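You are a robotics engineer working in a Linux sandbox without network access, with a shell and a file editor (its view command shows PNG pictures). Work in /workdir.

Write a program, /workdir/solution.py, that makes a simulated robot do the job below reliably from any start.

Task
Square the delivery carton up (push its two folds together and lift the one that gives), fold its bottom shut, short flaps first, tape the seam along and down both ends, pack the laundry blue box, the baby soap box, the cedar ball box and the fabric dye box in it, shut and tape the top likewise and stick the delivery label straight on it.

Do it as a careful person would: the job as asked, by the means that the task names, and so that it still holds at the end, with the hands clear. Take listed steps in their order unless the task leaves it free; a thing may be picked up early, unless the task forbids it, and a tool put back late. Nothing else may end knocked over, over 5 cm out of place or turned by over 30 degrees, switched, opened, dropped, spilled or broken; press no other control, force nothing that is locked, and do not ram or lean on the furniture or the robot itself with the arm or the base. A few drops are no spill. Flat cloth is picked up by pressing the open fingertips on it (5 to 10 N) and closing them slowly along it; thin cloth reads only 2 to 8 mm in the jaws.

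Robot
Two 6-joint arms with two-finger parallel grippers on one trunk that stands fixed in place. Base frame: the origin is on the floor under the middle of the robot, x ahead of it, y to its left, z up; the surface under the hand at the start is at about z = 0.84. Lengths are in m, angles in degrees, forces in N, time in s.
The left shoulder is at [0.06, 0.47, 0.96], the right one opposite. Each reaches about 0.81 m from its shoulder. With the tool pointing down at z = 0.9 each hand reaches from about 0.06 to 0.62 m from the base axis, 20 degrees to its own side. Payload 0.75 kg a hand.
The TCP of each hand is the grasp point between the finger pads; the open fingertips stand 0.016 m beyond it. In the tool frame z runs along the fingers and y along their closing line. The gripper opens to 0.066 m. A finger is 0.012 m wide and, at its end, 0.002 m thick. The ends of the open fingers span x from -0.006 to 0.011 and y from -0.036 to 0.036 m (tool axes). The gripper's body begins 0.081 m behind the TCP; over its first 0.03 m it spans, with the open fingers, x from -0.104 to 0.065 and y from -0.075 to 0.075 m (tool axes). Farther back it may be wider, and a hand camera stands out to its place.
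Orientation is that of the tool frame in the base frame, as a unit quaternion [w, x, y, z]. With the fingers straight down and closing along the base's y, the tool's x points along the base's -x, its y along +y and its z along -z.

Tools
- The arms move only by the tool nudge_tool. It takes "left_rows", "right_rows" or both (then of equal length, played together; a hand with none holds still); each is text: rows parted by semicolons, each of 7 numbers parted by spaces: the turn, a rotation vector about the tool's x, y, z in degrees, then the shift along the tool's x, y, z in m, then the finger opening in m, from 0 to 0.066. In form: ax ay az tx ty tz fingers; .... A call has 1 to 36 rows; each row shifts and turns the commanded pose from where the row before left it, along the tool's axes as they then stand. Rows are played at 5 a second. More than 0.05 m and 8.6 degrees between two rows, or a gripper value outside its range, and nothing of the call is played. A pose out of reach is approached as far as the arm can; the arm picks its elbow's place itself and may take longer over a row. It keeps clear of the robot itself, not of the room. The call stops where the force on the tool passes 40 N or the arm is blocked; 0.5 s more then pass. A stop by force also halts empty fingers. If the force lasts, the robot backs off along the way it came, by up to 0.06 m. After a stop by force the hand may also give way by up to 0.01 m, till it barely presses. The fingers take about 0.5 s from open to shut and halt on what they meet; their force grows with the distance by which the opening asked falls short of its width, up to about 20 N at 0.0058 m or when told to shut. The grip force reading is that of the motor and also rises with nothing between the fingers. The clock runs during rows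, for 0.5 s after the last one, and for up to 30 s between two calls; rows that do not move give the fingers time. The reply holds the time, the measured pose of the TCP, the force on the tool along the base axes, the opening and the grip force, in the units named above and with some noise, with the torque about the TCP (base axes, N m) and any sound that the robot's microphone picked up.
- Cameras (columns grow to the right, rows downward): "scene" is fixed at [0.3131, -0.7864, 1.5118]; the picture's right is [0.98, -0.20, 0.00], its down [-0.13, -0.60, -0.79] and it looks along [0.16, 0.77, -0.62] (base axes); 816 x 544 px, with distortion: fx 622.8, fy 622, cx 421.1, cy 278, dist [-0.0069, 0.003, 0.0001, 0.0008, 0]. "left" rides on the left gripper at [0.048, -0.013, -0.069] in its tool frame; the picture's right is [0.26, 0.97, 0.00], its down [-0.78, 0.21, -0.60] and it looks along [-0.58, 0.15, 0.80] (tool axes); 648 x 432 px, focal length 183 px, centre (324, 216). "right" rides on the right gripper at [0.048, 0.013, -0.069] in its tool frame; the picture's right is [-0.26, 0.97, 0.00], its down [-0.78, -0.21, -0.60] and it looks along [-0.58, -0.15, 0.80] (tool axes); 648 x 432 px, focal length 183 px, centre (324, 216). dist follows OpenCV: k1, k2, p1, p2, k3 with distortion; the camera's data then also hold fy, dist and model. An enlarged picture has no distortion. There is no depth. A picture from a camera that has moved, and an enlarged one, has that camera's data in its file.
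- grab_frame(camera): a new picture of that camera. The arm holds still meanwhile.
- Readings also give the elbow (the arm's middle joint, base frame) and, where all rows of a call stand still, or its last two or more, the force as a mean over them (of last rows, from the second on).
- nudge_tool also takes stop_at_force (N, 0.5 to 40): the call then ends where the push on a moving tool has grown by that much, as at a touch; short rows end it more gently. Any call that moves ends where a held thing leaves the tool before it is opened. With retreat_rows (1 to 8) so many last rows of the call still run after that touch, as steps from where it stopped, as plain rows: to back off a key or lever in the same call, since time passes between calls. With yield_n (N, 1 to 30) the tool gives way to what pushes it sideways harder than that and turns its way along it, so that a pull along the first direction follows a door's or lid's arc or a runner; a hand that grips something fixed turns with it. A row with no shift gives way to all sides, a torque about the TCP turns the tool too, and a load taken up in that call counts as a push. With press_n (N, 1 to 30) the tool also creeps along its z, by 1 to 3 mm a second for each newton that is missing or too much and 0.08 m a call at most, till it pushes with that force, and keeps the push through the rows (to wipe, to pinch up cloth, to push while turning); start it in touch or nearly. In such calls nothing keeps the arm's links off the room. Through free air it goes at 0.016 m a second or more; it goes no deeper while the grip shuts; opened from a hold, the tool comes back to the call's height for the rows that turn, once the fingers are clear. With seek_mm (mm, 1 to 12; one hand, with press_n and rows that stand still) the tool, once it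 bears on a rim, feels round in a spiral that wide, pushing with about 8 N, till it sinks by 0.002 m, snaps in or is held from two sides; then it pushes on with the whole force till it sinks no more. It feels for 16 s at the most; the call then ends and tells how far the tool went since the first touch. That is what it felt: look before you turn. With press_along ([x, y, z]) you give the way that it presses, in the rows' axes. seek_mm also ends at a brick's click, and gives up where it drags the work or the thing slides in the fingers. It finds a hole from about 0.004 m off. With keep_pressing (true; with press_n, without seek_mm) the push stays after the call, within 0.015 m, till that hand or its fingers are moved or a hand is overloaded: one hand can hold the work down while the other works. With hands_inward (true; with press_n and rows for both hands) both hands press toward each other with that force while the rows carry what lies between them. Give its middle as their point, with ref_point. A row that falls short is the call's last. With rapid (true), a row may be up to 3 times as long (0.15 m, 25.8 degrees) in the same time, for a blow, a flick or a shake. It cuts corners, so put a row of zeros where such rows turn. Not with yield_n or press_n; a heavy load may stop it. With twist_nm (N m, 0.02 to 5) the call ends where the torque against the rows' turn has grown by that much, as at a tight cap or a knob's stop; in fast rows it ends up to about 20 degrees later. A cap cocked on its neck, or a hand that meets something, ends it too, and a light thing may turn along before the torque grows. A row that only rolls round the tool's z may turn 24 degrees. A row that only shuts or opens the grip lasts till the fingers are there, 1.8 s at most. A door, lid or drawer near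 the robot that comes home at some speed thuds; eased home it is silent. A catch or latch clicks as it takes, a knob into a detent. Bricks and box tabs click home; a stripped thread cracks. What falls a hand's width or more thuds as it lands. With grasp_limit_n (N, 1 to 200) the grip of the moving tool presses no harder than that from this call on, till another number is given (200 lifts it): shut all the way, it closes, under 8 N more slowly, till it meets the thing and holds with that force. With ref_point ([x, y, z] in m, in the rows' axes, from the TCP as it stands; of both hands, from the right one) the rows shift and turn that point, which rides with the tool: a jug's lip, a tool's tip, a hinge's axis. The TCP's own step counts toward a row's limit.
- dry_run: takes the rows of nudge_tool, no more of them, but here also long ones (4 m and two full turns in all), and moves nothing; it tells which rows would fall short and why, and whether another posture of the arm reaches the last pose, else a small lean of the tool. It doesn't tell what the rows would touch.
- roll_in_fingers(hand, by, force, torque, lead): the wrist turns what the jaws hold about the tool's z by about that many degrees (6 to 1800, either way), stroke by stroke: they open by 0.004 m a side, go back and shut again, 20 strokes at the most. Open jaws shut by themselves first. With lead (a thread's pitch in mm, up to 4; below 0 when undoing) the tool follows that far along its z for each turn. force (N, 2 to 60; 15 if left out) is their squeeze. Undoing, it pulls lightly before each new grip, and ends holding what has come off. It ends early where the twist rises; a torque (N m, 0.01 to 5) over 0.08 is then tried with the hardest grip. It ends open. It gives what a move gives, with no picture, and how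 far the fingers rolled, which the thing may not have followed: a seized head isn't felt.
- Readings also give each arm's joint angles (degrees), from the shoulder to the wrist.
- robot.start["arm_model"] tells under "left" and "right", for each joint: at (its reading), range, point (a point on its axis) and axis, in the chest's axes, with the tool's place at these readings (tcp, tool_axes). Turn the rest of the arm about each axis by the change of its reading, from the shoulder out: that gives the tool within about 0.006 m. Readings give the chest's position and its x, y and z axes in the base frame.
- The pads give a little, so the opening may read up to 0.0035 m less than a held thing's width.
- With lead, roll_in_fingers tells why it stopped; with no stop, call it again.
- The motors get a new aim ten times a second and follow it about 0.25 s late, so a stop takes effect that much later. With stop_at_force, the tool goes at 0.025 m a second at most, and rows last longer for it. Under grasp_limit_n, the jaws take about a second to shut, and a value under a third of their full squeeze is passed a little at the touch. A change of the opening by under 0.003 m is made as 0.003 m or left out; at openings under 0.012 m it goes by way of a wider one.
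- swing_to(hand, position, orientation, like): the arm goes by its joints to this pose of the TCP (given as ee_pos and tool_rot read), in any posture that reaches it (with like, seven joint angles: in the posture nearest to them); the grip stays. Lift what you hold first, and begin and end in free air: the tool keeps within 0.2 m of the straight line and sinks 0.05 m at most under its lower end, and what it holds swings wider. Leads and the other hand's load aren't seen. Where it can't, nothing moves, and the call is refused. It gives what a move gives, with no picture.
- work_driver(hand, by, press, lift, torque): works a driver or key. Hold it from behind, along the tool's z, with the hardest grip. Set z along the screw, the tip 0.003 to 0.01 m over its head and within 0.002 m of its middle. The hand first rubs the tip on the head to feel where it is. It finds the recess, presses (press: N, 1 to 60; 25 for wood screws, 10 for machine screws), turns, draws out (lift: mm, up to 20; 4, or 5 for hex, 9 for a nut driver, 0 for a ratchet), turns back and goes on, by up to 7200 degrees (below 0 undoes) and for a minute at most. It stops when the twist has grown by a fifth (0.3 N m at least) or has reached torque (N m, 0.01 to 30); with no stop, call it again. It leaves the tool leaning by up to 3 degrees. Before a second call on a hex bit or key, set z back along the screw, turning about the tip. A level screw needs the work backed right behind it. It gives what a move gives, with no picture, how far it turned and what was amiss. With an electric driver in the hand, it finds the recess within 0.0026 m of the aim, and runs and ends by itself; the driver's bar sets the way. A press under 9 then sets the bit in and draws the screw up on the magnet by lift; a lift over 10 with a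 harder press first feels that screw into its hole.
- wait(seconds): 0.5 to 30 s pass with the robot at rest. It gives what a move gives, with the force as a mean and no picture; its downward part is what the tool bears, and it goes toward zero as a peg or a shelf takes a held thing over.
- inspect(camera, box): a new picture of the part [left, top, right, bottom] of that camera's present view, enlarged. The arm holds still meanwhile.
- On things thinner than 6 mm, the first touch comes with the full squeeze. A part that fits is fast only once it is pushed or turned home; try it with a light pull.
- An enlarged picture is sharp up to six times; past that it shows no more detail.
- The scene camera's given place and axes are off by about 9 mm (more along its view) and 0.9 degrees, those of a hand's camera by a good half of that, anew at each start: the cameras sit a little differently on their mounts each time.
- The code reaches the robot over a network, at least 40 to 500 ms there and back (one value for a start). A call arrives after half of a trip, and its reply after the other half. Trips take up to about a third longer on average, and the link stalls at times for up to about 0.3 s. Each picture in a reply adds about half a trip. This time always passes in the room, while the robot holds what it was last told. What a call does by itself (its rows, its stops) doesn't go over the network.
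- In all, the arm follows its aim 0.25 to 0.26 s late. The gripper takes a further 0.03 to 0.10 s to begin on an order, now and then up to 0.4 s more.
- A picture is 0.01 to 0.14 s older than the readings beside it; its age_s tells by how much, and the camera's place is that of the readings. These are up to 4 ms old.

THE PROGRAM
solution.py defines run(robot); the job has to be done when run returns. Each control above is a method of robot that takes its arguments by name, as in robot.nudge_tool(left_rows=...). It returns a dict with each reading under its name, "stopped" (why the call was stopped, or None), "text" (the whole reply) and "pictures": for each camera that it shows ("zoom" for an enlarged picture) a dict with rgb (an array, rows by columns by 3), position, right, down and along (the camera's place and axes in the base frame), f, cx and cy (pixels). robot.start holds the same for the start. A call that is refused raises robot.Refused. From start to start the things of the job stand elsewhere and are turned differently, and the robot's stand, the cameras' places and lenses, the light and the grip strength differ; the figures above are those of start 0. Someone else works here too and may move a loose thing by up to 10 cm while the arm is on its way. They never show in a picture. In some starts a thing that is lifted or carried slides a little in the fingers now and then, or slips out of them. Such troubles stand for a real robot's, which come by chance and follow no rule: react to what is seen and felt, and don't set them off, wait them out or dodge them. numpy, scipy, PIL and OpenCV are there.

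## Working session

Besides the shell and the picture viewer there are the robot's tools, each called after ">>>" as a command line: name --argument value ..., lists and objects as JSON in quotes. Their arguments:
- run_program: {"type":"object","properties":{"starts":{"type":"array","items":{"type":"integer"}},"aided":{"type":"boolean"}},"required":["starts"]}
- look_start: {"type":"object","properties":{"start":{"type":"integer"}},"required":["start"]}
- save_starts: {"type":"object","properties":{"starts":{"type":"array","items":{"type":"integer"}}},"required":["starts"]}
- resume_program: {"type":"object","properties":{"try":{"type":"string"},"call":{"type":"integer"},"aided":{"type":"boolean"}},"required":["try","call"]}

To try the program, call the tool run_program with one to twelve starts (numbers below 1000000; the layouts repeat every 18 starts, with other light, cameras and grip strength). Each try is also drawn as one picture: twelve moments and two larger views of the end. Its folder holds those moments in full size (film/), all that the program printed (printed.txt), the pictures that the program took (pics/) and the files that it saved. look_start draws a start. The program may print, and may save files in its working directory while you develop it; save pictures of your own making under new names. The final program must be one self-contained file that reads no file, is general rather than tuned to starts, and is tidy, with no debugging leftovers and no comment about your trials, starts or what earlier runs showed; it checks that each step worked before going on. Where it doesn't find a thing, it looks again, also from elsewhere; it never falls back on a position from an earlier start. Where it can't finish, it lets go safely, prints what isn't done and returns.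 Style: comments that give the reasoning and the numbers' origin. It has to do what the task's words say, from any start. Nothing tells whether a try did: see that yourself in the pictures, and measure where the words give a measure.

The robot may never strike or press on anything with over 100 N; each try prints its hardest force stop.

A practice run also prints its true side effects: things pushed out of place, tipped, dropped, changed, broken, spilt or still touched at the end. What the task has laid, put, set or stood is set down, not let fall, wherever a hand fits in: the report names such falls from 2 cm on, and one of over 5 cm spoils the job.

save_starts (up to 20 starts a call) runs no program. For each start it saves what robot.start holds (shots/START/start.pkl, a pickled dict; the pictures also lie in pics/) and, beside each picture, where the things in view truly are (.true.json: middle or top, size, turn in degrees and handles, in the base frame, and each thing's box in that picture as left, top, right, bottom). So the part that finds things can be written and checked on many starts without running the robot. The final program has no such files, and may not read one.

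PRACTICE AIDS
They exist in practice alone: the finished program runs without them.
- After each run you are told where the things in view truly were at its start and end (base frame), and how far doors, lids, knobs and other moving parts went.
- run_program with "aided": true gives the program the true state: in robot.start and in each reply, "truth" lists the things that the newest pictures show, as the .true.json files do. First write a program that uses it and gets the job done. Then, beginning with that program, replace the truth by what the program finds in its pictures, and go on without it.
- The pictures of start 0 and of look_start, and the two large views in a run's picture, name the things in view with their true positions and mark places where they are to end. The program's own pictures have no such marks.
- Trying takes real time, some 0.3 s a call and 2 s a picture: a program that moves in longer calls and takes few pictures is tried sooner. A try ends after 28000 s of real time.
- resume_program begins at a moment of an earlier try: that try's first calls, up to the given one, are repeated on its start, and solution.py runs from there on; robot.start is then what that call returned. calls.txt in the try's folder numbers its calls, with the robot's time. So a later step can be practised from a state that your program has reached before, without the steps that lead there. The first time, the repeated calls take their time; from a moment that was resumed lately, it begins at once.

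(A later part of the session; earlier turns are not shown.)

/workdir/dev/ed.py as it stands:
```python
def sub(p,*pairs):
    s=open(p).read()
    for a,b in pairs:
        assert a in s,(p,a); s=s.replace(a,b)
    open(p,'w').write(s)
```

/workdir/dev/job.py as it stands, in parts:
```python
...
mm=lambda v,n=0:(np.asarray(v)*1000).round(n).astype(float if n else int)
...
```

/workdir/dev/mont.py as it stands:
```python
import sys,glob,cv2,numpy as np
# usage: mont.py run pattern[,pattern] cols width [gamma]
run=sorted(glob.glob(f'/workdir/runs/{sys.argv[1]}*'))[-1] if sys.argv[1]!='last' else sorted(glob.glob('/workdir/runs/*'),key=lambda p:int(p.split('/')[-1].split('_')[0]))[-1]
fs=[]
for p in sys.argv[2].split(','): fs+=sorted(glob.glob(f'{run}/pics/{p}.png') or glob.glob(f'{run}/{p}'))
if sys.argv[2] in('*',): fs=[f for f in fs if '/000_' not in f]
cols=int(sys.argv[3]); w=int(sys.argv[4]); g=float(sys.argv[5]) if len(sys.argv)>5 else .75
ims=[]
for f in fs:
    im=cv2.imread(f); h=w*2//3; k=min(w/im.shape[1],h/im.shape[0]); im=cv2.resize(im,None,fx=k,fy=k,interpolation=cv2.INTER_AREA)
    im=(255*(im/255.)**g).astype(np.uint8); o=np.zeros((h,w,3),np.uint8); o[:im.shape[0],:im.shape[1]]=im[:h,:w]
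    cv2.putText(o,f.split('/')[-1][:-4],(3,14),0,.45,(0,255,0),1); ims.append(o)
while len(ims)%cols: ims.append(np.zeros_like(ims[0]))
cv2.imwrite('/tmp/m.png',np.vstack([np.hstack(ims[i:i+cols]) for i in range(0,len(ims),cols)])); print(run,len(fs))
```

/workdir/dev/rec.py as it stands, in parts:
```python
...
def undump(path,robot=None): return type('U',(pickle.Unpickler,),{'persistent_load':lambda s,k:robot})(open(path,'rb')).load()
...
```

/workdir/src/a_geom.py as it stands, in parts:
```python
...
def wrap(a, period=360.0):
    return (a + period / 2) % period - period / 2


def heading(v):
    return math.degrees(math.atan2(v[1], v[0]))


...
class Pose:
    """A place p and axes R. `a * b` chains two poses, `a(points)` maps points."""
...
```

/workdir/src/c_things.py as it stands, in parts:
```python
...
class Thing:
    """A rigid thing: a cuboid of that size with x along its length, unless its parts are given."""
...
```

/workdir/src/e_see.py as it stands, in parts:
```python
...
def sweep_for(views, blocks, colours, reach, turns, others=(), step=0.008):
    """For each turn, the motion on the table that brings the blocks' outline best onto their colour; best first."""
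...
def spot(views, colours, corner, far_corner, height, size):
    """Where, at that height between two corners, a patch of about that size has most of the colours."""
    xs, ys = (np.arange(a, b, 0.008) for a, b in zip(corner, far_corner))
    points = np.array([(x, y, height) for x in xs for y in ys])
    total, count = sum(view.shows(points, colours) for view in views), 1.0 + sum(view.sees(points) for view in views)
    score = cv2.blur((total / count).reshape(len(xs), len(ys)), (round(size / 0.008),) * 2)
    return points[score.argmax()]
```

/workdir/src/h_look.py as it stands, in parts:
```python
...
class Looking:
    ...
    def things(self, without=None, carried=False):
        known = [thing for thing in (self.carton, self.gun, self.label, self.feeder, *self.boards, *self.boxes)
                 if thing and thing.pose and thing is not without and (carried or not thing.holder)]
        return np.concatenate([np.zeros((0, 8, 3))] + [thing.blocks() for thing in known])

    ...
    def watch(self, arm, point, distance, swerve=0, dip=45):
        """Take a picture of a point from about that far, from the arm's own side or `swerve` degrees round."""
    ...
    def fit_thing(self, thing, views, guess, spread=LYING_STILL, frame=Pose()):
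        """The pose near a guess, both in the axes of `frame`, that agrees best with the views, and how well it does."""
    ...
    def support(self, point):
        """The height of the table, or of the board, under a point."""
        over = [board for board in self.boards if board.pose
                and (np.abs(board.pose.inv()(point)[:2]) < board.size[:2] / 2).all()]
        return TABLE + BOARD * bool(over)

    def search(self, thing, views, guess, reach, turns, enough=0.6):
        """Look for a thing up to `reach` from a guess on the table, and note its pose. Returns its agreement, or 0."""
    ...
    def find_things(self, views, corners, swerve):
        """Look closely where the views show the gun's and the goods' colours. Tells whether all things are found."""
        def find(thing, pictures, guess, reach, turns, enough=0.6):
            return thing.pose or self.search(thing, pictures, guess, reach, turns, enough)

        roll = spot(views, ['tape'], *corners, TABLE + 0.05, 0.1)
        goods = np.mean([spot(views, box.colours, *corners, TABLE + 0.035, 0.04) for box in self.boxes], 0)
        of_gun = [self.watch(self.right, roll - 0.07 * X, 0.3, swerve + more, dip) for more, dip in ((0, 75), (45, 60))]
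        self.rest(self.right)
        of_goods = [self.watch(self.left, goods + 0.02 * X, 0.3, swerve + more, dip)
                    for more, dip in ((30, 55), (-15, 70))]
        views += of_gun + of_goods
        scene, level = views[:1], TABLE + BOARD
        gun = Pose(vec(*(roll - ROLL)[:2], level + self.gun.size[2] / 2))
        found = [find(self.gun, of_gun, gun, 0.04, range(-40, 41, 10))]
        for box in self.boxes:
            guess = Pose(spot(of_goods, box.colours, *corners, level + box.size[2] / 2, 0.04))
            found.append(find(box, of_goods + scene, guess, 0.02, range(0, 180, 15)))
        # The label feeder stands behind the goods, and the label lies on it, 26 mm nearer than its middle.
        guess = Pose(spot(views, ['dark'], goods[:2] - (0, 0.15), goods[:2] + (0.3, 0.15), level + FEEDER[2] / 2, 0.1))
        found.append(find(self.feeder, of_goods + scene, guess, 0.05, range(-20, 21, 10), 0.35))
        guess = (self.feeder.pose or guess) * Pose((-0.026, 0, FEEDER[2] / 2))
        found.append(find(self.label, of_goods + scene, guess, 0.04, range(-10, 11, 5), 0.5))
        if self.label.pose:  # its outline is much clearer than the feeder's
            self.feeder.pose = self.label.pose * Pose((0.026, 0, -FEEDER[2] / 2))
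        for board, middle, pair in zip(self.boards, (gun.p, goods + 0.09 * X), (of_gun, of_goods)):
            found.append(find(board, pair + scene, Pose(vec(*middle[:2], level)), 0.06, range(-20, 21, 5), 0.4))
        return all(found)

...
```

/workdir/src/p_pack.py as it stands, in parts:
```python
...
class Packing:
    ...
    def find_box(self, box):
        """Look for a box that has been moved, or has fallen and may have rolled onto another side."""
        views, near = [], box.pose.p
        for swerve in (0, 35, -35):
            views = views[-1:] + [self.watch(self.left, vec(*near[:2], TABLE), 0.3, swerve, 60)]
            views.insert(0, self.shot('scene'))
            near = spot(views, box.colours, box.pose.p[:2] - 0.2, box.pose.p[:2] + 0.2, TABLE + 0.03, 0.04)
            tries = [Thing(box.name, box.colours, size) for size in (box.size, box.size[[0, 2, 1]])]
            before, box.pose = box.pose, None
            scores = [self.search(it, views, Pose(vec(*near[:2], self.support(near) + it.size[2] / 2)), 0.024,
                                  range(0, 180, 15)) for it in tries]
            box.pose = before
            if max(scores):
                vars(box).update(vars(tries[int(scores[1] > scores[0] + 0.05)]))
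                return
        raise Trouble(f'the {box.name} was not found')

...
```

```bash
cd /workdir; cat dev/job.py; cat src/z_job.py; ls dev
```

```text
"""dev: the real Job, with every look compared with the truth and logged"""
from rec import *
import builtins
_print=builtins.print
def _p(*a,**k):
    with open('log.txt','a') as f: _print(re.sub(r' +',' ',' '.join(map(str,a))).replace('[ ','['),file=f)
mm=lambda v,n=0:(np.asarray(v)*1000).round(n).astype(float if n else int)
def fake(T): return type('r',(),{'reply':{'truth':list(T.values())}})()
STEPS='survey open square short crease long tape turn spread pack1 pack2 pack3 pack4 short2 top tape2 home label end'.split()
class Dev(Job):
    real=True; table_slant=-.65; cheat=False; verbose=False
    def __init__(s,robot):
        Job.__init__(s,robot); s.T={}
    def refusals(s,robot): return open('log.txt').read().count('refused') if os.path.exists('log.txt') else 0
    def T_(s,views=()):
        T={}
        for v in views: T.update(v.truth)
        T.update(truth(s.rig)); return T
    def shot(s,c):
        v=Job.shot(s,c); s.T.update(v.truth); return v
    def troubled(s):
        import traceback; print('  at call',s.robot._n,' < '.join(f'{f.name}:{f.lineno}' for f in traceback.extract_tb(sys.exc_info()[2])[::-1]))
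        dump(s,'trouble_%03d.pkl'%s.robot._n,s.rig); s.troubles=getattr(s,'troubles',0)+1
        if s.troubles>s.patience: raise SystemError('enough')
    patience=6
    def find_flat_carton(s):
        V=Job.find_flat_carton(s)
        if s.T:
            t=tmodel(fake(s.T)); G=place_of(s.carton)*place_of(t).inv(); p=place_of(t).p; R=rot_z(heading(G.R[:,0]))
            s.rig.gauge=G=Pose(G(p)*(1,1,0)+p*Z-R@p,R)
            for v in V: v.truth={k:h._gauged(t,G) for k,t in v.truth.items()}
            print('gauge',mm(G(p)-p),round(heading(R[:,0]),1),[a.error.round(1).tolist() for a in s.rig.arms])
        s.log('cal',V); return V
    def log(s,tag,views,*more):
        os.makedirs('looks',exist_ok=True); dump((s,views,*more),'looks/%03d_%s.pkl'%(s.robot._n,tag.replace(' ','_')),s.rig)
    def true_pose(s,thing,views=()):
        T=s.T_(views); t=T.get({'tape gun':'red tape gun'}.get(thing.name,thing.name))
        if not t: return None,None
        if thing is s.gun and thing.holder:
            P=s.right.pose.inv(); c=P(t['centre']); u=unit(c-P(t['handles'][0])-.0165*Y); w=unit(np.cross(u,Y)); return s.right.pose*Pose(c,np.column_stack([u,np.cross(w,u),w])),t
        yaw=t['yaw']+(90 if thing.name[-4:] in('abel','eder','oard') else 0)
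        return Pose(vec(*t['centre'])+Z*BOARD/2*thing.name.endswith('board'),rot_z(yaw)),t
    def seen(s,thing,views,pose,agreement):
        P,t=s.true_pose(thing,views); o=[pose.p]
        if P and thing is s.gun and thing.holder:
            I=s.right.pose.inv(); piv=lambda p:'%.1f'%math.degrees(math.asin((I*p).R[2,0])); s.true_in_hand=I*P
            o=['roller err',mm(I(pose(ROLLER))-I(P(ROLLER))),'piv',piv(pose),'true',piv(P),mm((I*P).p)]
        elif P: o=['err',mm(pose.p-P.p,1),'yaw %.1f'%wrap(heading(pose.R[:,0])-heading(P.R[:,0]),180)]+(['tilt',t['tilt']] if t['tilt'] else [])
        print(f'[{s.robot._n}] see',thing.name.split()[-1 if thing.name[-1]!='x' else 0],'held'*bool(thing.holder),'%.2f'%agreement,*o)
        s.log(thing.name+'_held'*bool(thing.holder),views,thing,pose,P)
    def see_held(s,thing,cams):
        s.true_in_hand=None; ok=Job.see_held(s,thing,cams)
        if s.cheat and thing is s.gun and s.true_in_hand: thing.in_hand=s.true_in_hand
        return ok
    def nudge_box(s,box,shift,opening,pose,like,place):
        print('nudge',mm(shift),opening,'h%.0f d%.0f'%(heading(pose.R[:,2]),math.degrees(math.asin(-pose.R[2,2]))),'to',mm(place.p),round(heading(place.R[:,0]))); Job.nudge_box(s,box,shift,opening,pose,like,place)
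    def true_carton(s,views=()):
        T=s.T_(views)
        if not T: return None
        t=s.rig.tc=tmodel(fake(T),getattr(s.rig,'tc',None)); return t if t is None or t.lies else canon(t,s.carton.seam)
    def seen_carton(s,views,c,agreement):
        t=s.true_carton(views); d=lambda a:str(np.round(a).astype(int)).replace('  ',' ')
        print(f'[{s.robot._n}] see carton %.2f'%agreement,mm(c.pose.p),'s %.0f sh %.0f'%(c.seam,c.shear),d(c.flaps[1]),*(['err',mm(c.pose.p-t.pose.p,1),'%.1f %.1f'%(wrap(c.seam-t.seam),c.shear-t.shear),d(c.flaps[1]-t.flaps[1])] if t else []))
        s.log('carton',views,s.carton,c,t)
    def note(s,tag):
        t=s.true_carton() if s.verbose else None
        if t: print('  ',tag,f'n={s.robot._n}','dC',mm(t.pose.p-s.carton.pose.p),'ds %.0f sh %.0f'%(wrap(t.seam-s.carton.seam),t.shear),t.flaps[1].round().astype(int),*['%s%s op%.0f'%(a.name[0],mm(a.pose.p-a.goal.p),a.opening*1000) for a in s.rig.arms],*heard(s.rig))
    def look(s,tag):
        if not s.verbose or not s.T: return
        c=s.true_carton(); R=s.right; P,_=s.true_pose(s.gun); P=P or R.pose*s.gun.in_hand; Ci=s.carton.pose.inv()
        print('  ',*mm((tag[0],tag[1]-LID)),'dC',mm((Ci*c.pose).p),'ro',mm(c.pose.inv()(P(ROLLER))-LID*Z),'miss',mm(Ci.R@tag[3]),'st',mm(Ci.R@s.steer),'piv%.0f'%math.degrees(math.asin((R.pose.inv()*P).R[2,0])),*[x[7:] for x in heard(s.rig)])
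    def tl(s,tag):
        t=truth(s.rig).get('label'); Ci=s.carton.pose.inv()
        if s.verbose: print('  ',tag,t and (mm(Ci(t['centre'])-LID*Z),'yaw %.0f'%wrap(t['yaw']-90-s.carton.seam,180),t['tilt']),'tips',*[mm(Ci(a.pose.ahead(TIP).p)-LID*Z) for a in s.rig.arms],*heard(s.rig))
def go(robot,first='survey',last='end',src=None,**kw):
    """src: run folder whose state before step `first` is taken up"""
    import traceback; builtins.print=_p
    if src: j=undump(f'/workdir/runs/{src}/before_{first}.pkl',robot); j.rig.take(robot.start)
    else: j=Dev(robot)
    vars(j).update(kw); t=time.time(); j.rig.job=j
    for name in STEPS[STEPS.index(first):STEPS.index(last)+1]:
        dump(j,f'before_{name}.pkl',j.rig); print(f'== {name} call {robot._n} t={time.time()-t:.0f} made {robot._n-1-j.refusals(robot)}')
        try: j.survey() if name=='survey' else j.clear_away() if name=='end' else j.achieve(*j.steps()[STEPS.index(name)-1])
        except Trouble as e: print('TROUBLE',e,'call',robot._n); j.troubled(); _print('TROUBLE',name,e); return j
    if name!='end': dump(j,f'before_{STEPS[STEPS.index(name)+1]}.pkl',j.rig)
    print('== finished call',robot._n,'made',robot._n-1-j.refusals(robot)); return j
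def at_call(j,run,n):
    """put the arms of an undumped job where they were at that call"""
    for l in open(f'/workdir/runs/{run}/texts.txt'):
        if l.startswith(f'#{n} '):
            for a in j.rig.arms:
                g=eval(re.search(a.name+r'_joint angles: (\[.*?\])',l)[1]); a.read=vec(*g[:2],*g[3:])*a.signs; a.q=a.q_goal=a.read+a.error; a.pose=a.goal=a.forward(a.q); a.grip=a.opening=float(re.search(a.name+r'_opening: ([\d.]+)',l)[1])
def graft(robot,src,step):
    """take up the state of another run of the same start, wherever the arms are now"""
    builtins.print=_p
    j=undump(f'/workdir/runs/{src}/before_{step}.pkl',robot); j.rig.take(robot.start); j.rig.job=j
    for a in j.rig.arms: a.grip=a.opening; j.rig.adopt(a)
    return j
def cramp(j,box,target,rounds=4):
    """slide a box toward a target (offset from the label's near end), to practise freeing it"""
    L=j.left; goal=j.label.pose((-LABEL[0]/2,0,0))[:2]+target
    for _ in range(rounds):
        others=j.neighbours(box); outline=edge_points(box.parts,.01); outline=outline[outline[:,2]>0]; best=[]
        for shift,opening,starts,places in sorted(j.nudges(box),key=lambda n:norm(n[3][-1].p[:2]-goal)+(0 if n[1] else .012)):
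            if norm(places[-1].p[:2]-goal)>norm(box.pose.p[:2]-goal)-.008: break
            if min(distances(p(outline),others).min() for p in places)<.005: continue
            g,pose,like=j.roomiest(starts,shift,opening,others)
            if g>CRAMPED: best=(shift,opening,pose,like,places[-1]); break
        if not best: break
        j.nudge_box(box,*best); j.find_box(box)
    print('CRAMPED at',mm(box.pose.p[:2]-goal+target),'gap',mm(j.box_grip(box,box.pose)[0]))
from q_label import *
# ---------------------------------------------------------------- the job


class Job(Looking, Squaring, Closing, Taping, Turning, Packing, Labelling):
    def __init__(self, robot):
        self.robot, self.rig = robot, Rig(robot)
        self.left, self.right = self.rig.arms
        self.held = {'left': (), 'right': ()}
        self.carton = self.gun_home = None
        self.strips, self.in_one_piece = 0, False  # how often the present seam has been taped, and how the last time
        self.lane, self.steer = LANES[0], np.zeros(3)
        self.gun = Thing('tape gun', ['red', 'tape'], (0.306, 0.125, 0.058), GUN_BLOCKS, GUN_SHAPE, HANDLE)
        self.boxes = [Thing(name, [colour], size) for name, colour, size in GOODS]
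        self.label, self.feeder = Thing('label', ['white'], LABEL), Thing('label feeder', ['dark'], FEEDER)
        self.boards = [board_named('tape gun board', 0.16), board_named('goods board', 0.22)]
        # Till the table has been surveyed, the hands keep 0.1 m above it, and clear of its far side.
        self.room = np.array([PLATFORM, span((0.2, 1.1), (-0.9, 0.9), (0.7, TABLE + 0.1)),
                              span((0.68, 1.1), (-0.9, 0.9), (0.7, 1.3))])

    def work_place(self, upright):
        """Where both hands reach the standing carton best, between the two boards (from a search over the moves)."""
        right, left = self.boards[0].blocks()[..., 1].max(), self.boards[1].blocks()[..., 1].min()
        if upright:
            x = self.table_edge + 0.065
            y = min(max(-0.12 - 0.5 * (x - 0.335), right + 0.2), left - 0.145)
            return Pose((x, y, TABLE + LID), rot_z(np.interp(x, (0.335, 0.435), (134, 130))))
        # On its open flaps it tips easily, so it goes as far onto the table as the left hand can follow.
        x = max(0.375, min(self.table_edge + 0.095, 0.415), self.table_edge + 0.06)
        y = min(max(-0.155, right + 0.155), left - 0.15)
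        return Pose((x, y, TABLE + HINGE[0] + FLAP), rot_z(np.interp(x, (0.39, 0.43), (121, 118))))

    def steps(self):
        """Per step: what it is, how it is done, how to tell that it is done, and whether the carton stands upright
        for it (None as long as it is too limp to be slid back to its place)."""
        def bent(least, *walls):
            return lambda: self.carton.flaps[TOP, list(walls)].min() > least

        def packing(box, end, side):
            return f'pack the {box.name}', lambda: self.pack(box, end, side), lambda: not box.pose, True

        return [
            ('open the flat carton', self.square_up, lambda: self.carton.shear >= OPENED, None),
            ('square the carton up', self.square_up, lambda: not self.carton.lies, None),
            ('fold the short bottom flaps', self.fold_short_flaps, bent(55, LEFT, RIGHT), None),
            ('crease the short bottom flaps', self.crease_short_flaps, bent(CREASED, LEFT, RIGHT), None),
            ('fold the long bottom flaps', self.fold_long_flaps, bent(45, FAR, NEAR), False),
            ('tape the bottom', lambda: self.tape(self.boards[0].pose.p[1] - 0.16), self.is_taped, False),
            ('turn the carton over', lambda: self.turn_over(self.work_place(True)), self.is_turned, False),
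            ('spread the long top flaps', self.spread_long_flaps, self.is_spread, True),
            *map(packing, self.boxes, (1, -1, 1, -1), (-1, -1, 1, 1)),
            ('fold the short top flaps', self.fold_short_flaps, bent(55, LEFT, RIGHT), True),
            ('fold the long top flaps', self.fold_long_flaps_over_goods, bent(42, FAR, NEAR), True),
            ('tape the top', lambda: self.tape(self.gun_home.p[1]), self.is_taped, True),
            ('put the tape gun back', self.put_gun_back, self.is_gun_back, None),
            ('stick the label on', self.put_label, self.is_labelled, True),
        ]

    def square_up(self):
        if self.carton.shear < OPENED:
            self.open_tube()
        else:
            self.stand_tube(self.work_place(False))

    def achieve(self, goal, act, reached, upright):
        for _ in range(6):
            if upright is not None and not any(arm.load for arm in self.rig.arms):
                place = self.work_place(upright)
                off = place.inv() * self.carton.pose
                if norm(off.p[:2]) > 0.015 or abs(heading(off.R[:, 0])) > 5:
                    self.attempt('slide the carton back', lambda: self.shift_carton(place))
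            self.attempt(goal, act)
            if reached():
                return
            print(f'! {goal}: not yet')
        raise Trouble(f'six tries to {goal} failed')

    def attempt(self, goal, act):
        """Do something once, get clear if it goes wrong, and see what has become of the carton."""
        before = self.carton.copy()
        try:
            act()
        except (Trouble, self.robot.Refused) as trouble:
            print(f'! {goal}: {trouble}')
            self.troubled()
            self.recover()
        if not self.carton.lies:
            self.carton.come_to_rest()
        if before.lies:
            self.see_carton(before, lying(place_of(before), 2))
        elif before.flaps[BOTTOM, NEAR] == self.carton.flaps[BOTTOM, NEAR]:
            self.see_carton(before)
        else:
            self.see_carton()  # its outline does not tell which end is up

    def recover(self):
        """Draw the hands back, look for what has slipped out of them, and lay the gun down for a fresh grip."""
        for _ in range(5):
            try:
                fallen = [thing for thing in (self.gun, *self.boxes) if thing.holder and thing.holder.has_lost_load()]
                for thing in fallen:
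                    self.let_go(thing)
                if self.gun.holder:
                    self.draw_back(self.right)  # the left hand holds the carton against the tape's pull till then
                self.draw_back(*[arm for arm in self.rig.arms if arm is not self.gun.holder])
                for thing in fallen:
                    self.find_gun() if thing is self.gun else self.account_for(thing)
                if self.gun.holder:
                    self.show_gun()
                    self.lay_gun(self.gun.pose.p[1])
                return
            except (Trouble, self.robot.Refused) as trouble:
                print(f'! get clear: {trouble}')
                self.troubled()
        raise Trouble('the hands cannot get clear')

    def draw_back(self, *arms):
        """Hands that push against each other give way together, or one would shove the carton off the table."""
        empty, ways = [arm for arm in arms if not len(self.held[arm.name])], {}
        for arm in empty:
            arm.load = None
        if empty:
            self.rig.move({arm: (arm.pose, max(arm.grip, 0.03)) for arm in empty})
        for arm, back in itertools.product(arms, (0, 0.02, 0.05)):
            up = 0.13 if self.gun.holder is arm else 0.06  # far enough for the tape to tear off
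            way = [arm.pose.ahead(-back / 2) + 0.01 * Z, arm.pose.ahead(-back) + up * Z]
            if arm.courses([arm.pose] + way, 1.0):
                ways[arm] = way
        if ways:
            self.rig.move(ways, speed=0.04 if self.gun.holder else 0.08)

    def clear_away(self):
        """Put down what the hands still hold, and fold both arms up."""
        try:
            for box in self.boxes:
                if box.holder is self.left:
                    self.set_down(box, box.pose, OPEN)
                elif box.holder:
                    self.stow(box, 0, 1)
            if self.gun_home and not self.is_gun_back():
                self.put_gun_back()
        except (Trouble, self.robot.Refused) as trouble:
            print(f'Not everything is back in its place, because {trouble}.')
            self.recover()
        for arm in self.rig.arms:
            self.rest(arm)

    def troubled(self):
        pass


def run(robot):
    job = Job(robot)
    steps = job.steps()
    try:
        job.survey()
        while steps:
            job.achieve(*steps[0])
            del steps[0]
    except Exception as trouble:  # whatever has gone wrong, the hands still have to let go
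        print(f'Stopped, because {trouble}. Not done: {", ".join(step[0] for step in steps)}.')
    try:
        job.clear_away()
    except Exception as trouble:
        print(f'The arms are not folded up, because {trouble}.')
__pycache__
aid.py
build.py
cal1.py
cal2.py
cal3.py
cal4.py
cal5.py
cal6.py
cal7.py
casts.py
chk.py
drv.py
dry.py
ed.py
exp_lip.py
expo.py
fast.py
gh.py
h.py
job.py
kin.py
lat.py
lib.py
lid.py
lint.py
mc.py
mc2.py
mc3.py
mont.py
obs.pkl
p.sh
rec.py
rect.py
search1.py
search2.py
search3.py
show.py
state
sum.py
sysid.py
t1.py
tapes.py
td.py
tints.py
tp.py
tr.py
tv.py
two.py
tx.py
vis.py
```

```bash
cd /workdir; head -40 runs/145_start3004/log.txt; ls runs/145_start3004/pics | head -40; sed -n 1,60p dev/rec.py
```

```text
[9] see carton 0.78 [334 -127 892] s 133 sh 87 [-38 2 -36 2] err [0.9 0.1 -0.7] -0.2 -0.2 [2 1 0 1]
[12] see baby 0.00 err [-63.3 11.2 -0. ] yaw -3.2
[15] see baby 0.94 err [1.3 -0.2 0. ] yaw -0.1
[15] see baby 0.72 err [-4.4 1.1 6.1] yaw -2.3
nudge [0 58 0] 0.0 h-30 d50 to [484 116 868] -82
[29] see baby 0.68 err [17.1 -15.5 0. ] yaw -89.2
[29] see baby 0.50 err [14.8 -11.8 6. ] yaw -83.5
nudge [-60 -4 0] 0.06 h-13 d53 to [443 89 868] 3
! pack the baby soap box: a move was stopped: stopped in row 1 (left hand): the force on the tool passed its limit at 40 N (the readings are from after the stop); the commanded pose is now the measured one
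 at call 39 move:308 < nudge_box:156 < nudge_box:56 < pick_box:167 < pack:285 < <lambda>:40 < attempt:82
[47] see carton 0.78 [333 -126 892] s 133 sh 87 [-38 2 -36 2] err [0.1 0.5 -0.6] -0.0 -0.4 [2 1 0 0]
! pack the baby soap box: not yet
nudge [-40 -45 0] 0.06 h-46 d74 to [463 48 868] 3
[62] see baby 0.44 err [26.1 -20.5 -6. ] yaw -88.8 tilt 90
[62] see baby 0.93 err [-0.7 1.2 0.1] yaw 0.5 tilt 90
nudge [-24 18 0] 0.048 h-53 d51 to [443 93 874] -82
[77] see baby 0.94 err [-0.4 0.7 0. ] yaw 0.9 tilt 90
[77] see baby 0.52 err [4.4 0. -6.1] yaw 2.5 tilt 90
[79] see baby 1.00 err [-1.1 0.1 0.3] yaw 0.3 tilt 90
[81] see baby 1.00 err [-1.4 0. 0.4] yaw 0.5 tilt 90
[92] see baby held 0.82 err [-0.3 -0. -0. ] yaw -0.6 tilt 90
[96] see baby held 0.81 err [-0.7 -1.6 -0.1] yaw -0.1 tilt 90
[101] see baby held 0.75 err [-0.4 -1.6 0.1] yaw 0.5 tilt 89
[109] see carton 0.86 [332 -128 892] s 133 sh 87 [-40 3 -36 -1] err [-0.6 -1.5 -0.2] 0.2 -0.2 [0 2 0 -2]
[111] see baby held 0.48 err [1.1 0.6 -0.5] yaw 0.3 tilt 72
packed baby soap box 1.3786764705882353
[124] see carton 0.75 [333 -126 892] s 133 sh 87 [-38 2 -36 1] err [0.5 0.4 -0.5] -0.0 -0.4 [2 1 0 0]
nudge [148 -7 0] 0.0 h-3 d50 to [484 187 870] 87
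[136] see cedar 0.95 err [-1.3 -0.6 0.1] yaw -0.2
[136] see cedar 0.80 err [-3.8 0.9 3. ] yaw -1.9
nudge [-7 -58 0] 0.0 h-97 d50 to [486 135 870] 92
[146] see cedar 0.94 err [-0.5 -0.4 0. ] yaw 0.1
[146] see cedar 0.77 err [-2.5 1.5 3. ] yaw -2.9
CRAMPED at [-12 -1] gap -7
nudge [-41 43 0] 0.057999999999999996 h-70 d31 to [440 174 870] -91
[158] see cedar 0.94 err [-0.9 -0.8 0. ] yaw 0.1
[158] see cedar 0.81 err [-3.2 1.1 3. ] yaw -2.9
[160] see cedar 0.98 err [-0.7 -0.7 0.1] yaw -0.2
[162] see cedar 1.00 err [-0.9 -0.5 0.2] yaw -0.2
[170] see cedar held 0.81 err [-0.3 0.5 -0.3] yaw 0.0 tilt 10
450_left.json
450_left.png
454_left.json
454_left.png
457_right.json
457_right.png
458_scene.json
458_scene.png
461_left.json
461_left.png
463_left.json
463_left.png
464_scene.json
464_scene.png
477_left.json
477_left.png
478_scene.json
478_scene.png
493_left.json
493_left.png
495_right.json
495_right.png
496_scene.json
496_scene.png
510_left.json
510_left.png
511_scene.json
511_scene.png
525_left.json
525_left.png
526_scene.json
526_scene.png
528_left.json
528_left.png
530_left.json
530_left.png
540_left.json
540_left.png
541_right.json
541_right.png
"""dev: keeps the raw pictures with the views so that they can be pickled small"""
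from h import *
import e_see,io
_init=View.__init__
def _i(s,picture,rig,camera): _init(s,picture,rig,camera); s.png=cv2.imencode('.png',picture['rgb'])[1]; s.truth=dict(truth(rig)); s.camera=camera
View.__init__=_i
def _get(s):
    d=dict(vars(s)); d['gain']=np.float32(s.rig.tints[s.camera]); del d['raw'],d['rgb']; return d
def _set(s,d):
    vars(s).update(d); s.raw=cv2.GaussianBlur(cv2.imdecode(s.png,1).astype(np.float32),(0,0),.7); g=s.gain if s.gain.max()>.1 else np.ones(3,np.float32); s.ceiling=255*g.min(); s.rgb=np.minimum(s.raw*g,s.ceiling).astype(np.float32)
View.__getstate__=_get; View.__setstate__=_set
def dump(obj,path,rig):
    r=rig.reply; rig.reply={'truth':r.get('truth')}; _P(open(path,'wb')).dump(obj); rig.reply=r
def undump(path,robot=None): return type('U',(pickle.Unpickler,),{'persistent_load':lambda s,k:robot})(open(path,'rb')).load()
import h; _P=h._P
_take=Rig.take
def _t(s,reply):
    if reply.get('text') and hasattr(s.robot,'_n'):
        x=reply['text']; open('texts.txt','a').write(f'#{s.robot._n} '+' | '.join(l for l in x.split('\n') if not re.match(r'(left|right)_(tool_rot|torque|elbow|grip)|chest',l))[:1500]+'\n')
    return _take(s,reply)
Rig.take=_t
_take2=Rig.take
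def _t2(s,reply):
    r=_take2(s,reply)
    if reply.get('text') and hasattr(s.robot,'_n'):
        j=getattr(s,'job',None); c=j and j.carton
        row=dict(n=s.robot._n,t=reply.get('t'),truth=truth(s),heard=heard(s),stop=reply.get('stopped'),arms=[(a.pose.p,a.pose.R,a.goal and a.goal.p,a.goal and a.goal.R,a.opening,a.force,a.q) for a in s.arms],
                 carton=c and (c.pose.p,c.pose.R,c.shear,c.flaps.copy()),gun=j and j.gun.holder and (j.gun.in_hand.p,j.gun.in_hand.R))
        pickle.dump(row,open('trace.pkl','ab'))
    return r
Rig.take=_t2
```

```bash
cd /workdir; python3 dev/mont.py 145_start3004 477_left,478_scene,510_left,511_scene 2 800; cat src/c_things.py | sed -n 1,124p
```

```text
/workdir/runs/145_start3004 4
from b_arm import *
# ---------------------------------------------------------------- the things

TABLE = 0.84
CARD = 0.0035
LONG, WIDE, FLAP = 0.22, 0.15, 0.076  # the carton inside, and the length of its flaps
HINGE = (0.0505, 0.0467)  # the long and the short flaps' creases, from the middle of the walls
END, LID = LONG / 2 + CARD, HINGE[0] + CARD / 2  # half the shut carton's length and height outside
BOTTOM, TOP = 0, 1
FAR, RIGHT, NEAR, LEFT = range(4)  # the walls, as the carton stands before the robot


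class Carton:
    """Four walls and eight flaps. Its axes: x along the seam, z from bottom to top, from the middle of the walls.

    Walls count round from the one that starts on the table. `shear` is 2 degrees flat and 90 square;
    a flap is at 0 in line with its wall and at 90 shut."""

    name, colours, holder = 'carton', ['card', 'tape'], None

    def __init__(self, pose, shear=2.0, flaps=None):
        self.pose, self.shear = pose, shear
        self.flaps = np.zeros((2, 4)) if flaps is None else np.array(flaps, float)

    def walls(self):
        """Per wall: the middle of its card, its direction, its outward normal and its length."""
        side = vec(-cosd(self.shear), sind(self.shear), 0) * WIDE
        corners = [LONG / 2 * X - side / 2, -LONG / 2 * X - side / 2, -LONG / 2 * X + side / 2, LONG / 2 * X + side / 2]
        for a, b in zip(corners, corners[1:] + corners[:1]):
            along = unit(b - a)
            out = vec(-along[1], along[0], 0)
            yield (a + b) / 2 + out * CARD / 2, along, out, norm(b - a)

    def blocks(self):
        """Per wall three blocks: the wall, its bottom flap and its top flap."""
        parts = []
        for i, (middle, along, out, length) in enumerate(self.walls()):
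            parts.append(block(middle, (length, CARD, 2 * HINGE[i % 2]), np.column_stack([along, out, Z])))
            for end, up in ((BOTTOM, -Z), (TOP, Z)):
                c, s = cosd(self.flaps[end, i]), sind(self.flaps[end, i])
                parts.append(block(middle + up * HINGE[i % 2] + (up * c - out * s) * FLAP / 2,
                                   (length - 2 * CARD, CARD, FLAP),
                                   np.column_stack([along, out * c + up * s, up * c - out * s])))
        return self.pose(np.array(parts))

    def flap(self, wall, angle):
        """The axes of an upper flap at that angle: along its crease, out to its edge, out of its outer face."""
        middle, along, out, _ = list(self.walls())[wall]
        c, s = cosd(angle), sind(angle)
        R = np.column_stack([along, Z * c - out * s, out * c + Z * s])
        return self.pose * Pose(middle + Z * HINGE[wall % 2], R)

    def copy(self):
        return Carton(self.pose, self.shear, self.flaps)

    def come_to_rest(self):
        """Stand level on the table again, after a hand has tipped it."""
        self.pose = Pose(self.pose.p, rot_z(self.seam))
        self.pose += Z * (TABLE - self.blocks()[..., 2].min())

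    def touch(self, wall, angle, along, radius, R, opening, face=1):
        """The tool's pose with the fingers just touching an upper flap, on its outer (1) or inner (-1) face."""
        flap = self.flap(wall, angle)
        pose = tip(flap((along, radius, 0)), R)
        points = (flap.inv() * pose)(finger_points(opening, 5))
        over = (np.abs(points[:, 0]) < (LONG, WIDE)[wall % 2] / 2 - CARD) & (np.abs(points[:, 1] - FLAP / 2) < FLAP / 2)
        return pose + flap.R[:, 2] * face * (CARD / 2 - (points[over, 2] * face).min())

    @property
    def lies(self):
        return abs(self.pose.R[2, 2]) < 0.5

    @property
    def seam(self):
        return heading(self.pose.R[:, 0])


LYING = np.column_stack([Y, Z, X])  # the lying carton's axes in those of its place


def lying(place, shear):
    """The carton lying on its long wall. `place` is the middle of that wall's underside; its x points to the top."""
    return Carton(place * Pose((0, -cosd(shear) * WIDE / 2, CARD + sind(shear) * WIDE / 2), LYING), shear)


def place_of(carton):
    return carton.pose * lying(Pose(), carton.shear).pose.inv()


# The tape gun's axes: x from the handle to the nose, y toward the roll, from the middle of its outline.
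ROLLER, ROLLER_RADIUS = vec(0.141, -0.0495, 0), 0.0125
ROLL, ROLL_RADIUS = vec(0.035, 0.0085, 0), 0.054
HANDLE, HANDLE_END = vec(-0.072, -0.0165, 0), vec(-0.153, -0.0165, 0)  # where it is held, and its rear end
GUN_BLOCKS = np.array([span((-0.153, -0.02), (-0.028, -0.005), (-0.015, 0.015)),
                       span((-0.019, 0.089), (-0.046, 0.063), (-0.03, 0.03)),
                       span((0.089, 0.154), (-0.062, -0.01), (-0.03, 0.03))])
# What shows red or orange of it: the handle, and the roll as a prism of 20 sides.
GUN_SHAPE = np.array([span((-0.153, -0.029), (-0.0275, -0.0055), (-0.015, 0.015))]
                     + [block(ROLL, (1.99 * ROLL_RADIUS, 0.315 * ROLL_RADIUS, 0.048), rot_z(angle))
                        for angle in range(0, 180, 18)])
BOARD = 0.011  # the boards' thickness
LABEL = vec(0.114, 0.076, 0.0004)
FEEDER = vec(0.118, 0.12, 0.075)
GOODS = (('laundry blue box', 'blue', (0.07, 0.042, 0.036)), ('baby soap box', 'pink', (0.08, 0.046, 0.034)),
         ('cedar ball box', 'green', (0.074, 0.044, 0.038)), ('fabric dye box', 'purple', (0.066, 0.04, 0.032)))


class Thing:
    """A rigid thing: a cuboid of that size with x along its length, unless its parts are given."""

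    def __init__(self, name, colours, size, parts=None, shape=None, handle=0 * X):
        self.name, self.colours, self.size, self.handle = name, colours, vec(*size), handle
        self.parts = block((0, 0, 0), size)[None] if parts is None else parts
        self.shape = self.parts if shape is None else shape  # the parts that have its colours
        self.pose = self.holder = self.in_hand = self.pinch = None

    def blocks(self):
        return (self.holder.pose * self.in_hand if self.holder else self.pose)(self.parts)


def board_named(name, width):
    """A board that things lie on. Its pose is that of its top, which alone is grey."""
    return Thing(name, ['grey'], (0.34, width, BOARD), block(-BOARD / 2 * Z, (0.34, width, BOARD))[None],
                 block((0, 0, 0), (0.34, width, 0.0004))[None])
```

View /tmp/m.png

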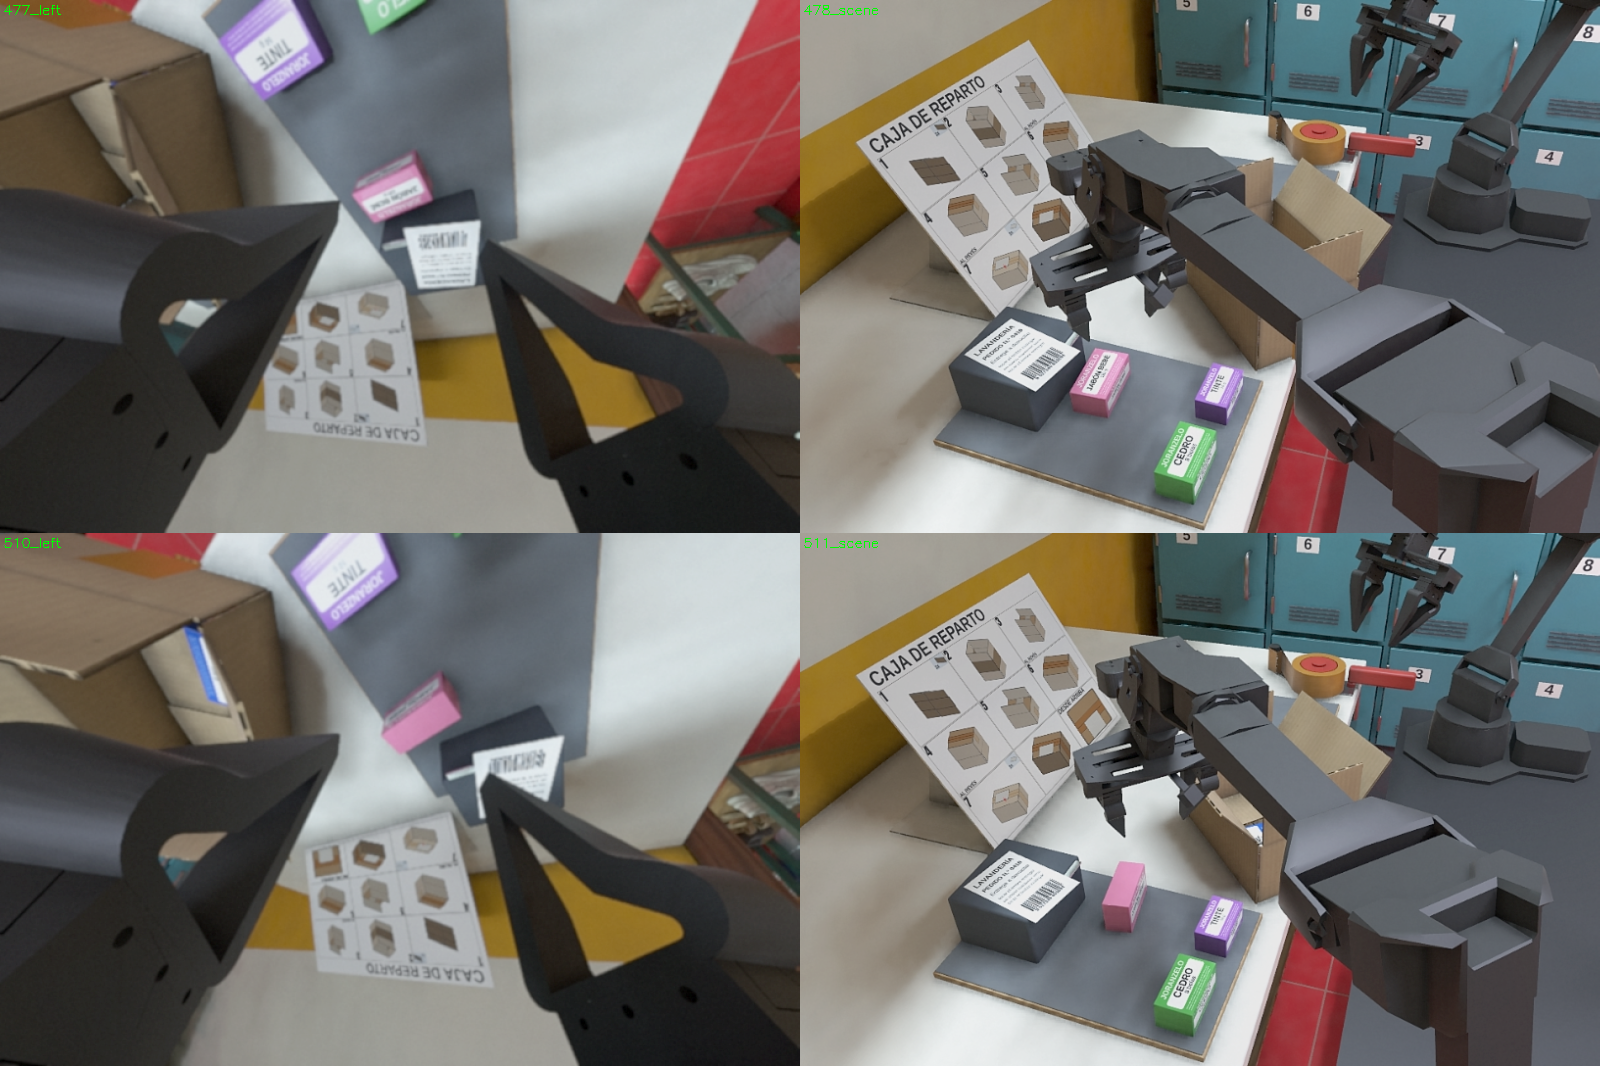

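```bash
cd /workdir/dev; cat > /tmp/fb.py <<'E'
import sys; sys.path.insert(0,'/workdir/dev')
from job import *
j,views,thing,pose,P=undump('/workdir/runs/145_start3004/looks/029_baby_soap_box.pkl')
box=j.boxes[1]
print(P.p,heading(P.R[:,0]),pose.p,heading(pose.R[:,0]),thing.size)
near=spot(views,box.colours,P.p[:2]-.2,P.p[:2]+.2,TABLE+.03,.04); print('near',near,mm(near-P.p))
it=Thing(box.name,box.colours,(0.08,0.046,0.034))
print('truth fit',j.fit_thing(it,views,P)[1])
guess=Pose(vec(*near[:2],j.support(near)+it.size[2]/2))
p,a=j.fit_thing(it,views,guess); print('first',mm(p.p-P.p),heading(p.R[:,0]),a)
for m in sweep_for(views,guess(it.shape),it.colours,.024,range(0,180,15),j.things(it,True),min(.008,it.size[1]/8)):
    g=m*guess; p,a=j.fit_thing(it,views,g); print(mm(g.p-P.p),round(heading(g.R[:,0])),'->',mm(p.p-P.p),round(heading(p.R[:,0])),round(a,2))
E
python3 /tmp/fb.py
```

```text
[0.486 0.108 0.868] -87.464986241216 [0.501 0.096 0.874] 9.073440054585788 [0.08  0.034 0.046]
near [0.47  0.124 0.87 ] [-16  16   2]
truth fit 0.9848484848484849
first [-18  17   0] 2.7457282829092247 0.40601503759398494
[ 1 -1  0] 90 -> [-1  1  0] 93 0.99
[ 1 -1  0] 105 -> [-1  0  0] 93 0.97
[ 1 -1  0] 75 -> [-1  1  0] 93 0.99
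[ 7 -7  0] 60 -> [10  0  0] 68 0.44
[-16  16   0] 15 -> [-18  17   0] 4 0.4
[-4  4  0] 30 -> [-2  2  0] 35 0.31
[-16  16   0] 0 -> [-18  17   0] 3 0.41
[-10  -7   0] 120 -> [-9 -1  0] 112 0.31
[ 1 -1  0] 45 -> [ 2 -1  0] 47 0.27
[-10  -7   0] 135 -> [-12  -6   0] 130 0.2
[-16  22   0] 165 -> [-18  18   0] -179 0.4
[ 1 -1  0] 150 -> [ 1 -1  0] 146 0.23
```

```bash
cd /workdir/dev; sed -i 's/near=spot(views,box.colours,P.p\[:2\]-.2,P.p\[:2\]+.2/Q=vec(.484,.116); near=spot(views,box.colours,Q-.2,Q+.2/' /tmp/fb.py; python3 /tmp/fb.py
```

```text
[0.486 0.108 0.868] -87.464986241216 [0.501 0.096 0.874] 9.073440054585788 [0.08  0.034 0.046]
near [0.492 0.068 0.87 ] [  6 -40   2]
truth fit 0.9848484848484849
first [ 19 -38   0] 6.393201853921583 0.18421052631578946
[ 12 -28   0] 90 -> [ 12 -31   0] 93 0.45
[  6 -17   0] 30 -> [ 16 -14   0] 9 0.63
[ 12 -17   0] 0 -> [ 17 -16   0] 3 0.68
[ 12 -17   0] 15 -> [ 17 -15   0] 4 0.67
[ 12 -28   0] 105 -> [ 12 -31   0] 93 0.45
[-11 -17   0] 135 -> [-13 -14   0] 132 0.21
[ 18 -34   0] 150 -> [ 20 -26   0] 161 0.41
[ 12 -17   0] 45 -> [ 12 -16   0] 38 0.28
[ 18 -23   0] 165 -> [ 17 -16   0] -178 0.68
[-11 -17   0] 120 -> [-14  -7   0] 123 0.25
[  6 -23   0] 75 -> [ 11 -30   0] 91 0.45
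[ 12 -17   0] 60 -> [ 9 -5  0] 73 0.48
```

```bash
cd /workdir/dev; python3 - <<'E'
from ed import sub
sub('/workdir/src/p_pack.py',
("""        for swerve in (0, 35, -35):
            views = views[-1:] + [self.watch(self.left""","""        for swerve, enough in ((0, 0.8), (35, 0.7), (-35, 0.6)):
            views = views[-1:] + [self.watch(self.left"""),
("""            scores = [self.search(it, views, Pose(vec(*near[:2], self.support(near) + it.size[2] / 2)), 0.024,
                                  range(0, 180, 15)) for it in tries]
""","""            # A box's top is mostly white print, so its colour may be strongest at an end.
            scores = [self.search(it, views, Pose(vec(*near[:2], self.support(near) + it.size[2] / 2)), 0.05,
                                  range(0, 180, 15), enough) for it in tries]
"""))
sub('/workdir/src/h_look.py',("found.append(find(box, of_goods + scene, guess, 0.02, range(0, 180, 15)))","found.append(find(box, of_goods + scene, guess, 0.045, range(0, 180, 15)))"))
E
cat > /tmp/fb2.py <<'E'
import sys,glob; sys.path.insert(0,'/workdir/dev')
from job import *
import time
for f in sorted(glob.glob('/workdir/runs/14[0-9]*/looks/*_box.pkl')+glob.glob('/workdir/runs/13[4-9]*/looks/*_box.pkl')):
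    j,views,thing,pose,P=undump(f)
    if len(views)<2 or P is None: continue
    box=[b for b in j.boxes if b.name==thing.name][0]; box.pose=None; j.seen=lambda *a:None
    size=[g[2] for g in GOODS if g[0]==box.name][0]; out=[]
    for off in ((0,0),(.003,.005)):
        near=spot(views,box.colours,P.p[:2]-.2+off,P.p[:2]+.2+off,TABLE+.03,.04); t=time.time()
        tries=[Thing(box.name,box.colours,s) for s in (size,vec(*size)[[0,2,1]])]
        sc=[Job.search(j,it,views,Pose(vec(*near[:2],j.support(near)+it.size[2]/2)),.05,range(0,180,15),.8) for it in tries]
        it=tries[int(sc[1]>sc[0]+.05)]
        out+=[mm(near-P.p)[:2],np.round(sc,2),it.pose and (mm(it.pose.p-P.p),round(wrap(heading(it.pose.R[:,0])-heading(P.R[:,0]),180))),'%.1fs'%(time.time()-t)]
    print(f[14:],*out)
E
python3 /tmp/fb2.py 2>&1 | sed 's/array//g; s/  */ /g' | cut -c1-220
```

```text
134_start3004/looks/061_baby_soap_box.pkl [ 0 24] [0. 0.] None 1.4s [-13 21] [0. 0.] None 1.7s
134_start3004/looks/061_cedar_ball_box.pkl [ 0 -24] [0. 0.] None 1.4s [ 3 21] [0. 0.] None 1.5s
134_start3004/looks/061_fabric_dye_box.pkl [ 0 -24] [0. 0.] None 1.6s [ 3 -19] [0. 0.] None 1.8s
134_start3004/looks/061_laundry_blue_box.pkl [-16 -16] [0. 0.83] (([ 4, 0, -8]), -1) 1.3s [ -5 -19] [0. 0.81] (([ 4, 0, -8]), -1) 1.3s
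134_start3004/looks/441_cedar_ball_box.pkl [ 0 24] [0.94 0. ] (([-1, -1, 0]), 0) 1.1s [-13 21] [0.94 0.81] (([-1, -1, 0]), 0) 1.1s
134_start3005/looks/057_baby_soap_box.pkl [ 0 -32] [0.81 0. ] (([ 5, -4, -11]), -1) 1.7s [ 3 -27] [0.82 0. ] (([ 5, -4, -11]), 0) 1.6s
134_start3005/looks/057_cedar_ball_box.pkl [ 0 -24] [0. 0.] None 1.6s [ 3 -19] [0. 0.] None 1.5s
134_start3005/looks/057_fabric_dye_box.pkl [ 0 -24] [0.82 0. ] (([ 2, -4, -11]), 0) 1.5s [ 3 -19] [0.81 0. ] (([ 2, -4, -11]), 0) 1.6s
134_start3005/looks/057_laundry_blue_box.pkl [ 0 -16] [0. 0.] None 1.9s [ 3 -19] [0. 0.] None 1.8s
134_start3008/looks/059_baby_soap_box.pkl [ 8 -24] [0. 0.] None 1.3s [ -5 -27] [0. 0.] None 1.3s
134_start3008/looks/059_cedar_ball_box.pkl [ 0 -24] [0. 0.] None 1.3s [ 3 -19] [0. 0.] None 1.3s
134_start3008/looks/059_fabric_dye_box.pkl [ 0 -24] [0. 0.] None 1.4s [ 3 -19] [0. 0.] None 1.3s
134_start3008/looks/059_laundry_blue_box.pkl [ 8 -16] [0. 0.] None 1.3s [ 3 -19] [0. 0.] None 1.6s
134_start3008/looks/439_baby_soap_box.pkl [ 0 16] [1. 0.] (([ 0, -1, 0]), 0) 1.1s [ 3 -19] [1. 0.] (([ 0, -1, 0]), 0) 1.1s
135_start3008/looks/009_laundry_blue_box.pkl [ 0 -24] [0.87 0. ] (([ 0, -1, 0]), -1) 0.9s [ 3 -27] [0.88 0. ] (([ 0, -1, 0]), 0) 1.0s
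Traceback (most recent call last):
 File "/tmp/fb2.py", line 5, in <module>
 j,views,thing,pose,P=undump(f)
 ~~~~~~^^^
 File "/workdir/dev/rec.py", line 14, in undump
 def undump(path,robot=None): return type('U',(pickle.Unpickler,),{'persistent_load':lambda s,k:robot})(open(path,'rb')).load()
 ~~~~~~~~~~~~~~~~~~~~~~~~~~~~~~~~~~~~~~~~~~~~~~~~~~~~~~~~~~~~~~~~~~~~~~~~~~~~~~~~~~~~~~~~^^
EOFError: Ran out of input
```

```bash
cd /workdir/dev; sed -i 's/    j,views,thing,pose,P=undump(f)/    try: j,views,thing,pose,P=undump(f)\n    except EOFError: continue\n    if not j.boards[1].pose or thing.size[1]<thing.size[2]: continue/' /tmp/fb2.py; python3 /tmp/fb2.py 2>&1 | sed 's/array//g; s/  */ /g' | cut -c1-220; cat /workdir/solution.py | head -5
```

```text
145_start3004/looks/077_baby_soap_box.pkl [ 8 -16] [0. 0.93] (([0, 1, 0]), 1) 1.0s [ 11 -19] [0. 0.93] (([0, 1, 0]), 1) 1.0s
import sys; sys.path.insert(0,'/workdir/dev')
from job import *
def run(robot):
    j=graft(robot,'134_start3004','pack2'); j.verbose=True; j.troubles=0; j.patience=1
    j.feeder.pose=j.label.pose*Pose((.026,0,-FEEDER[2]/2))
```

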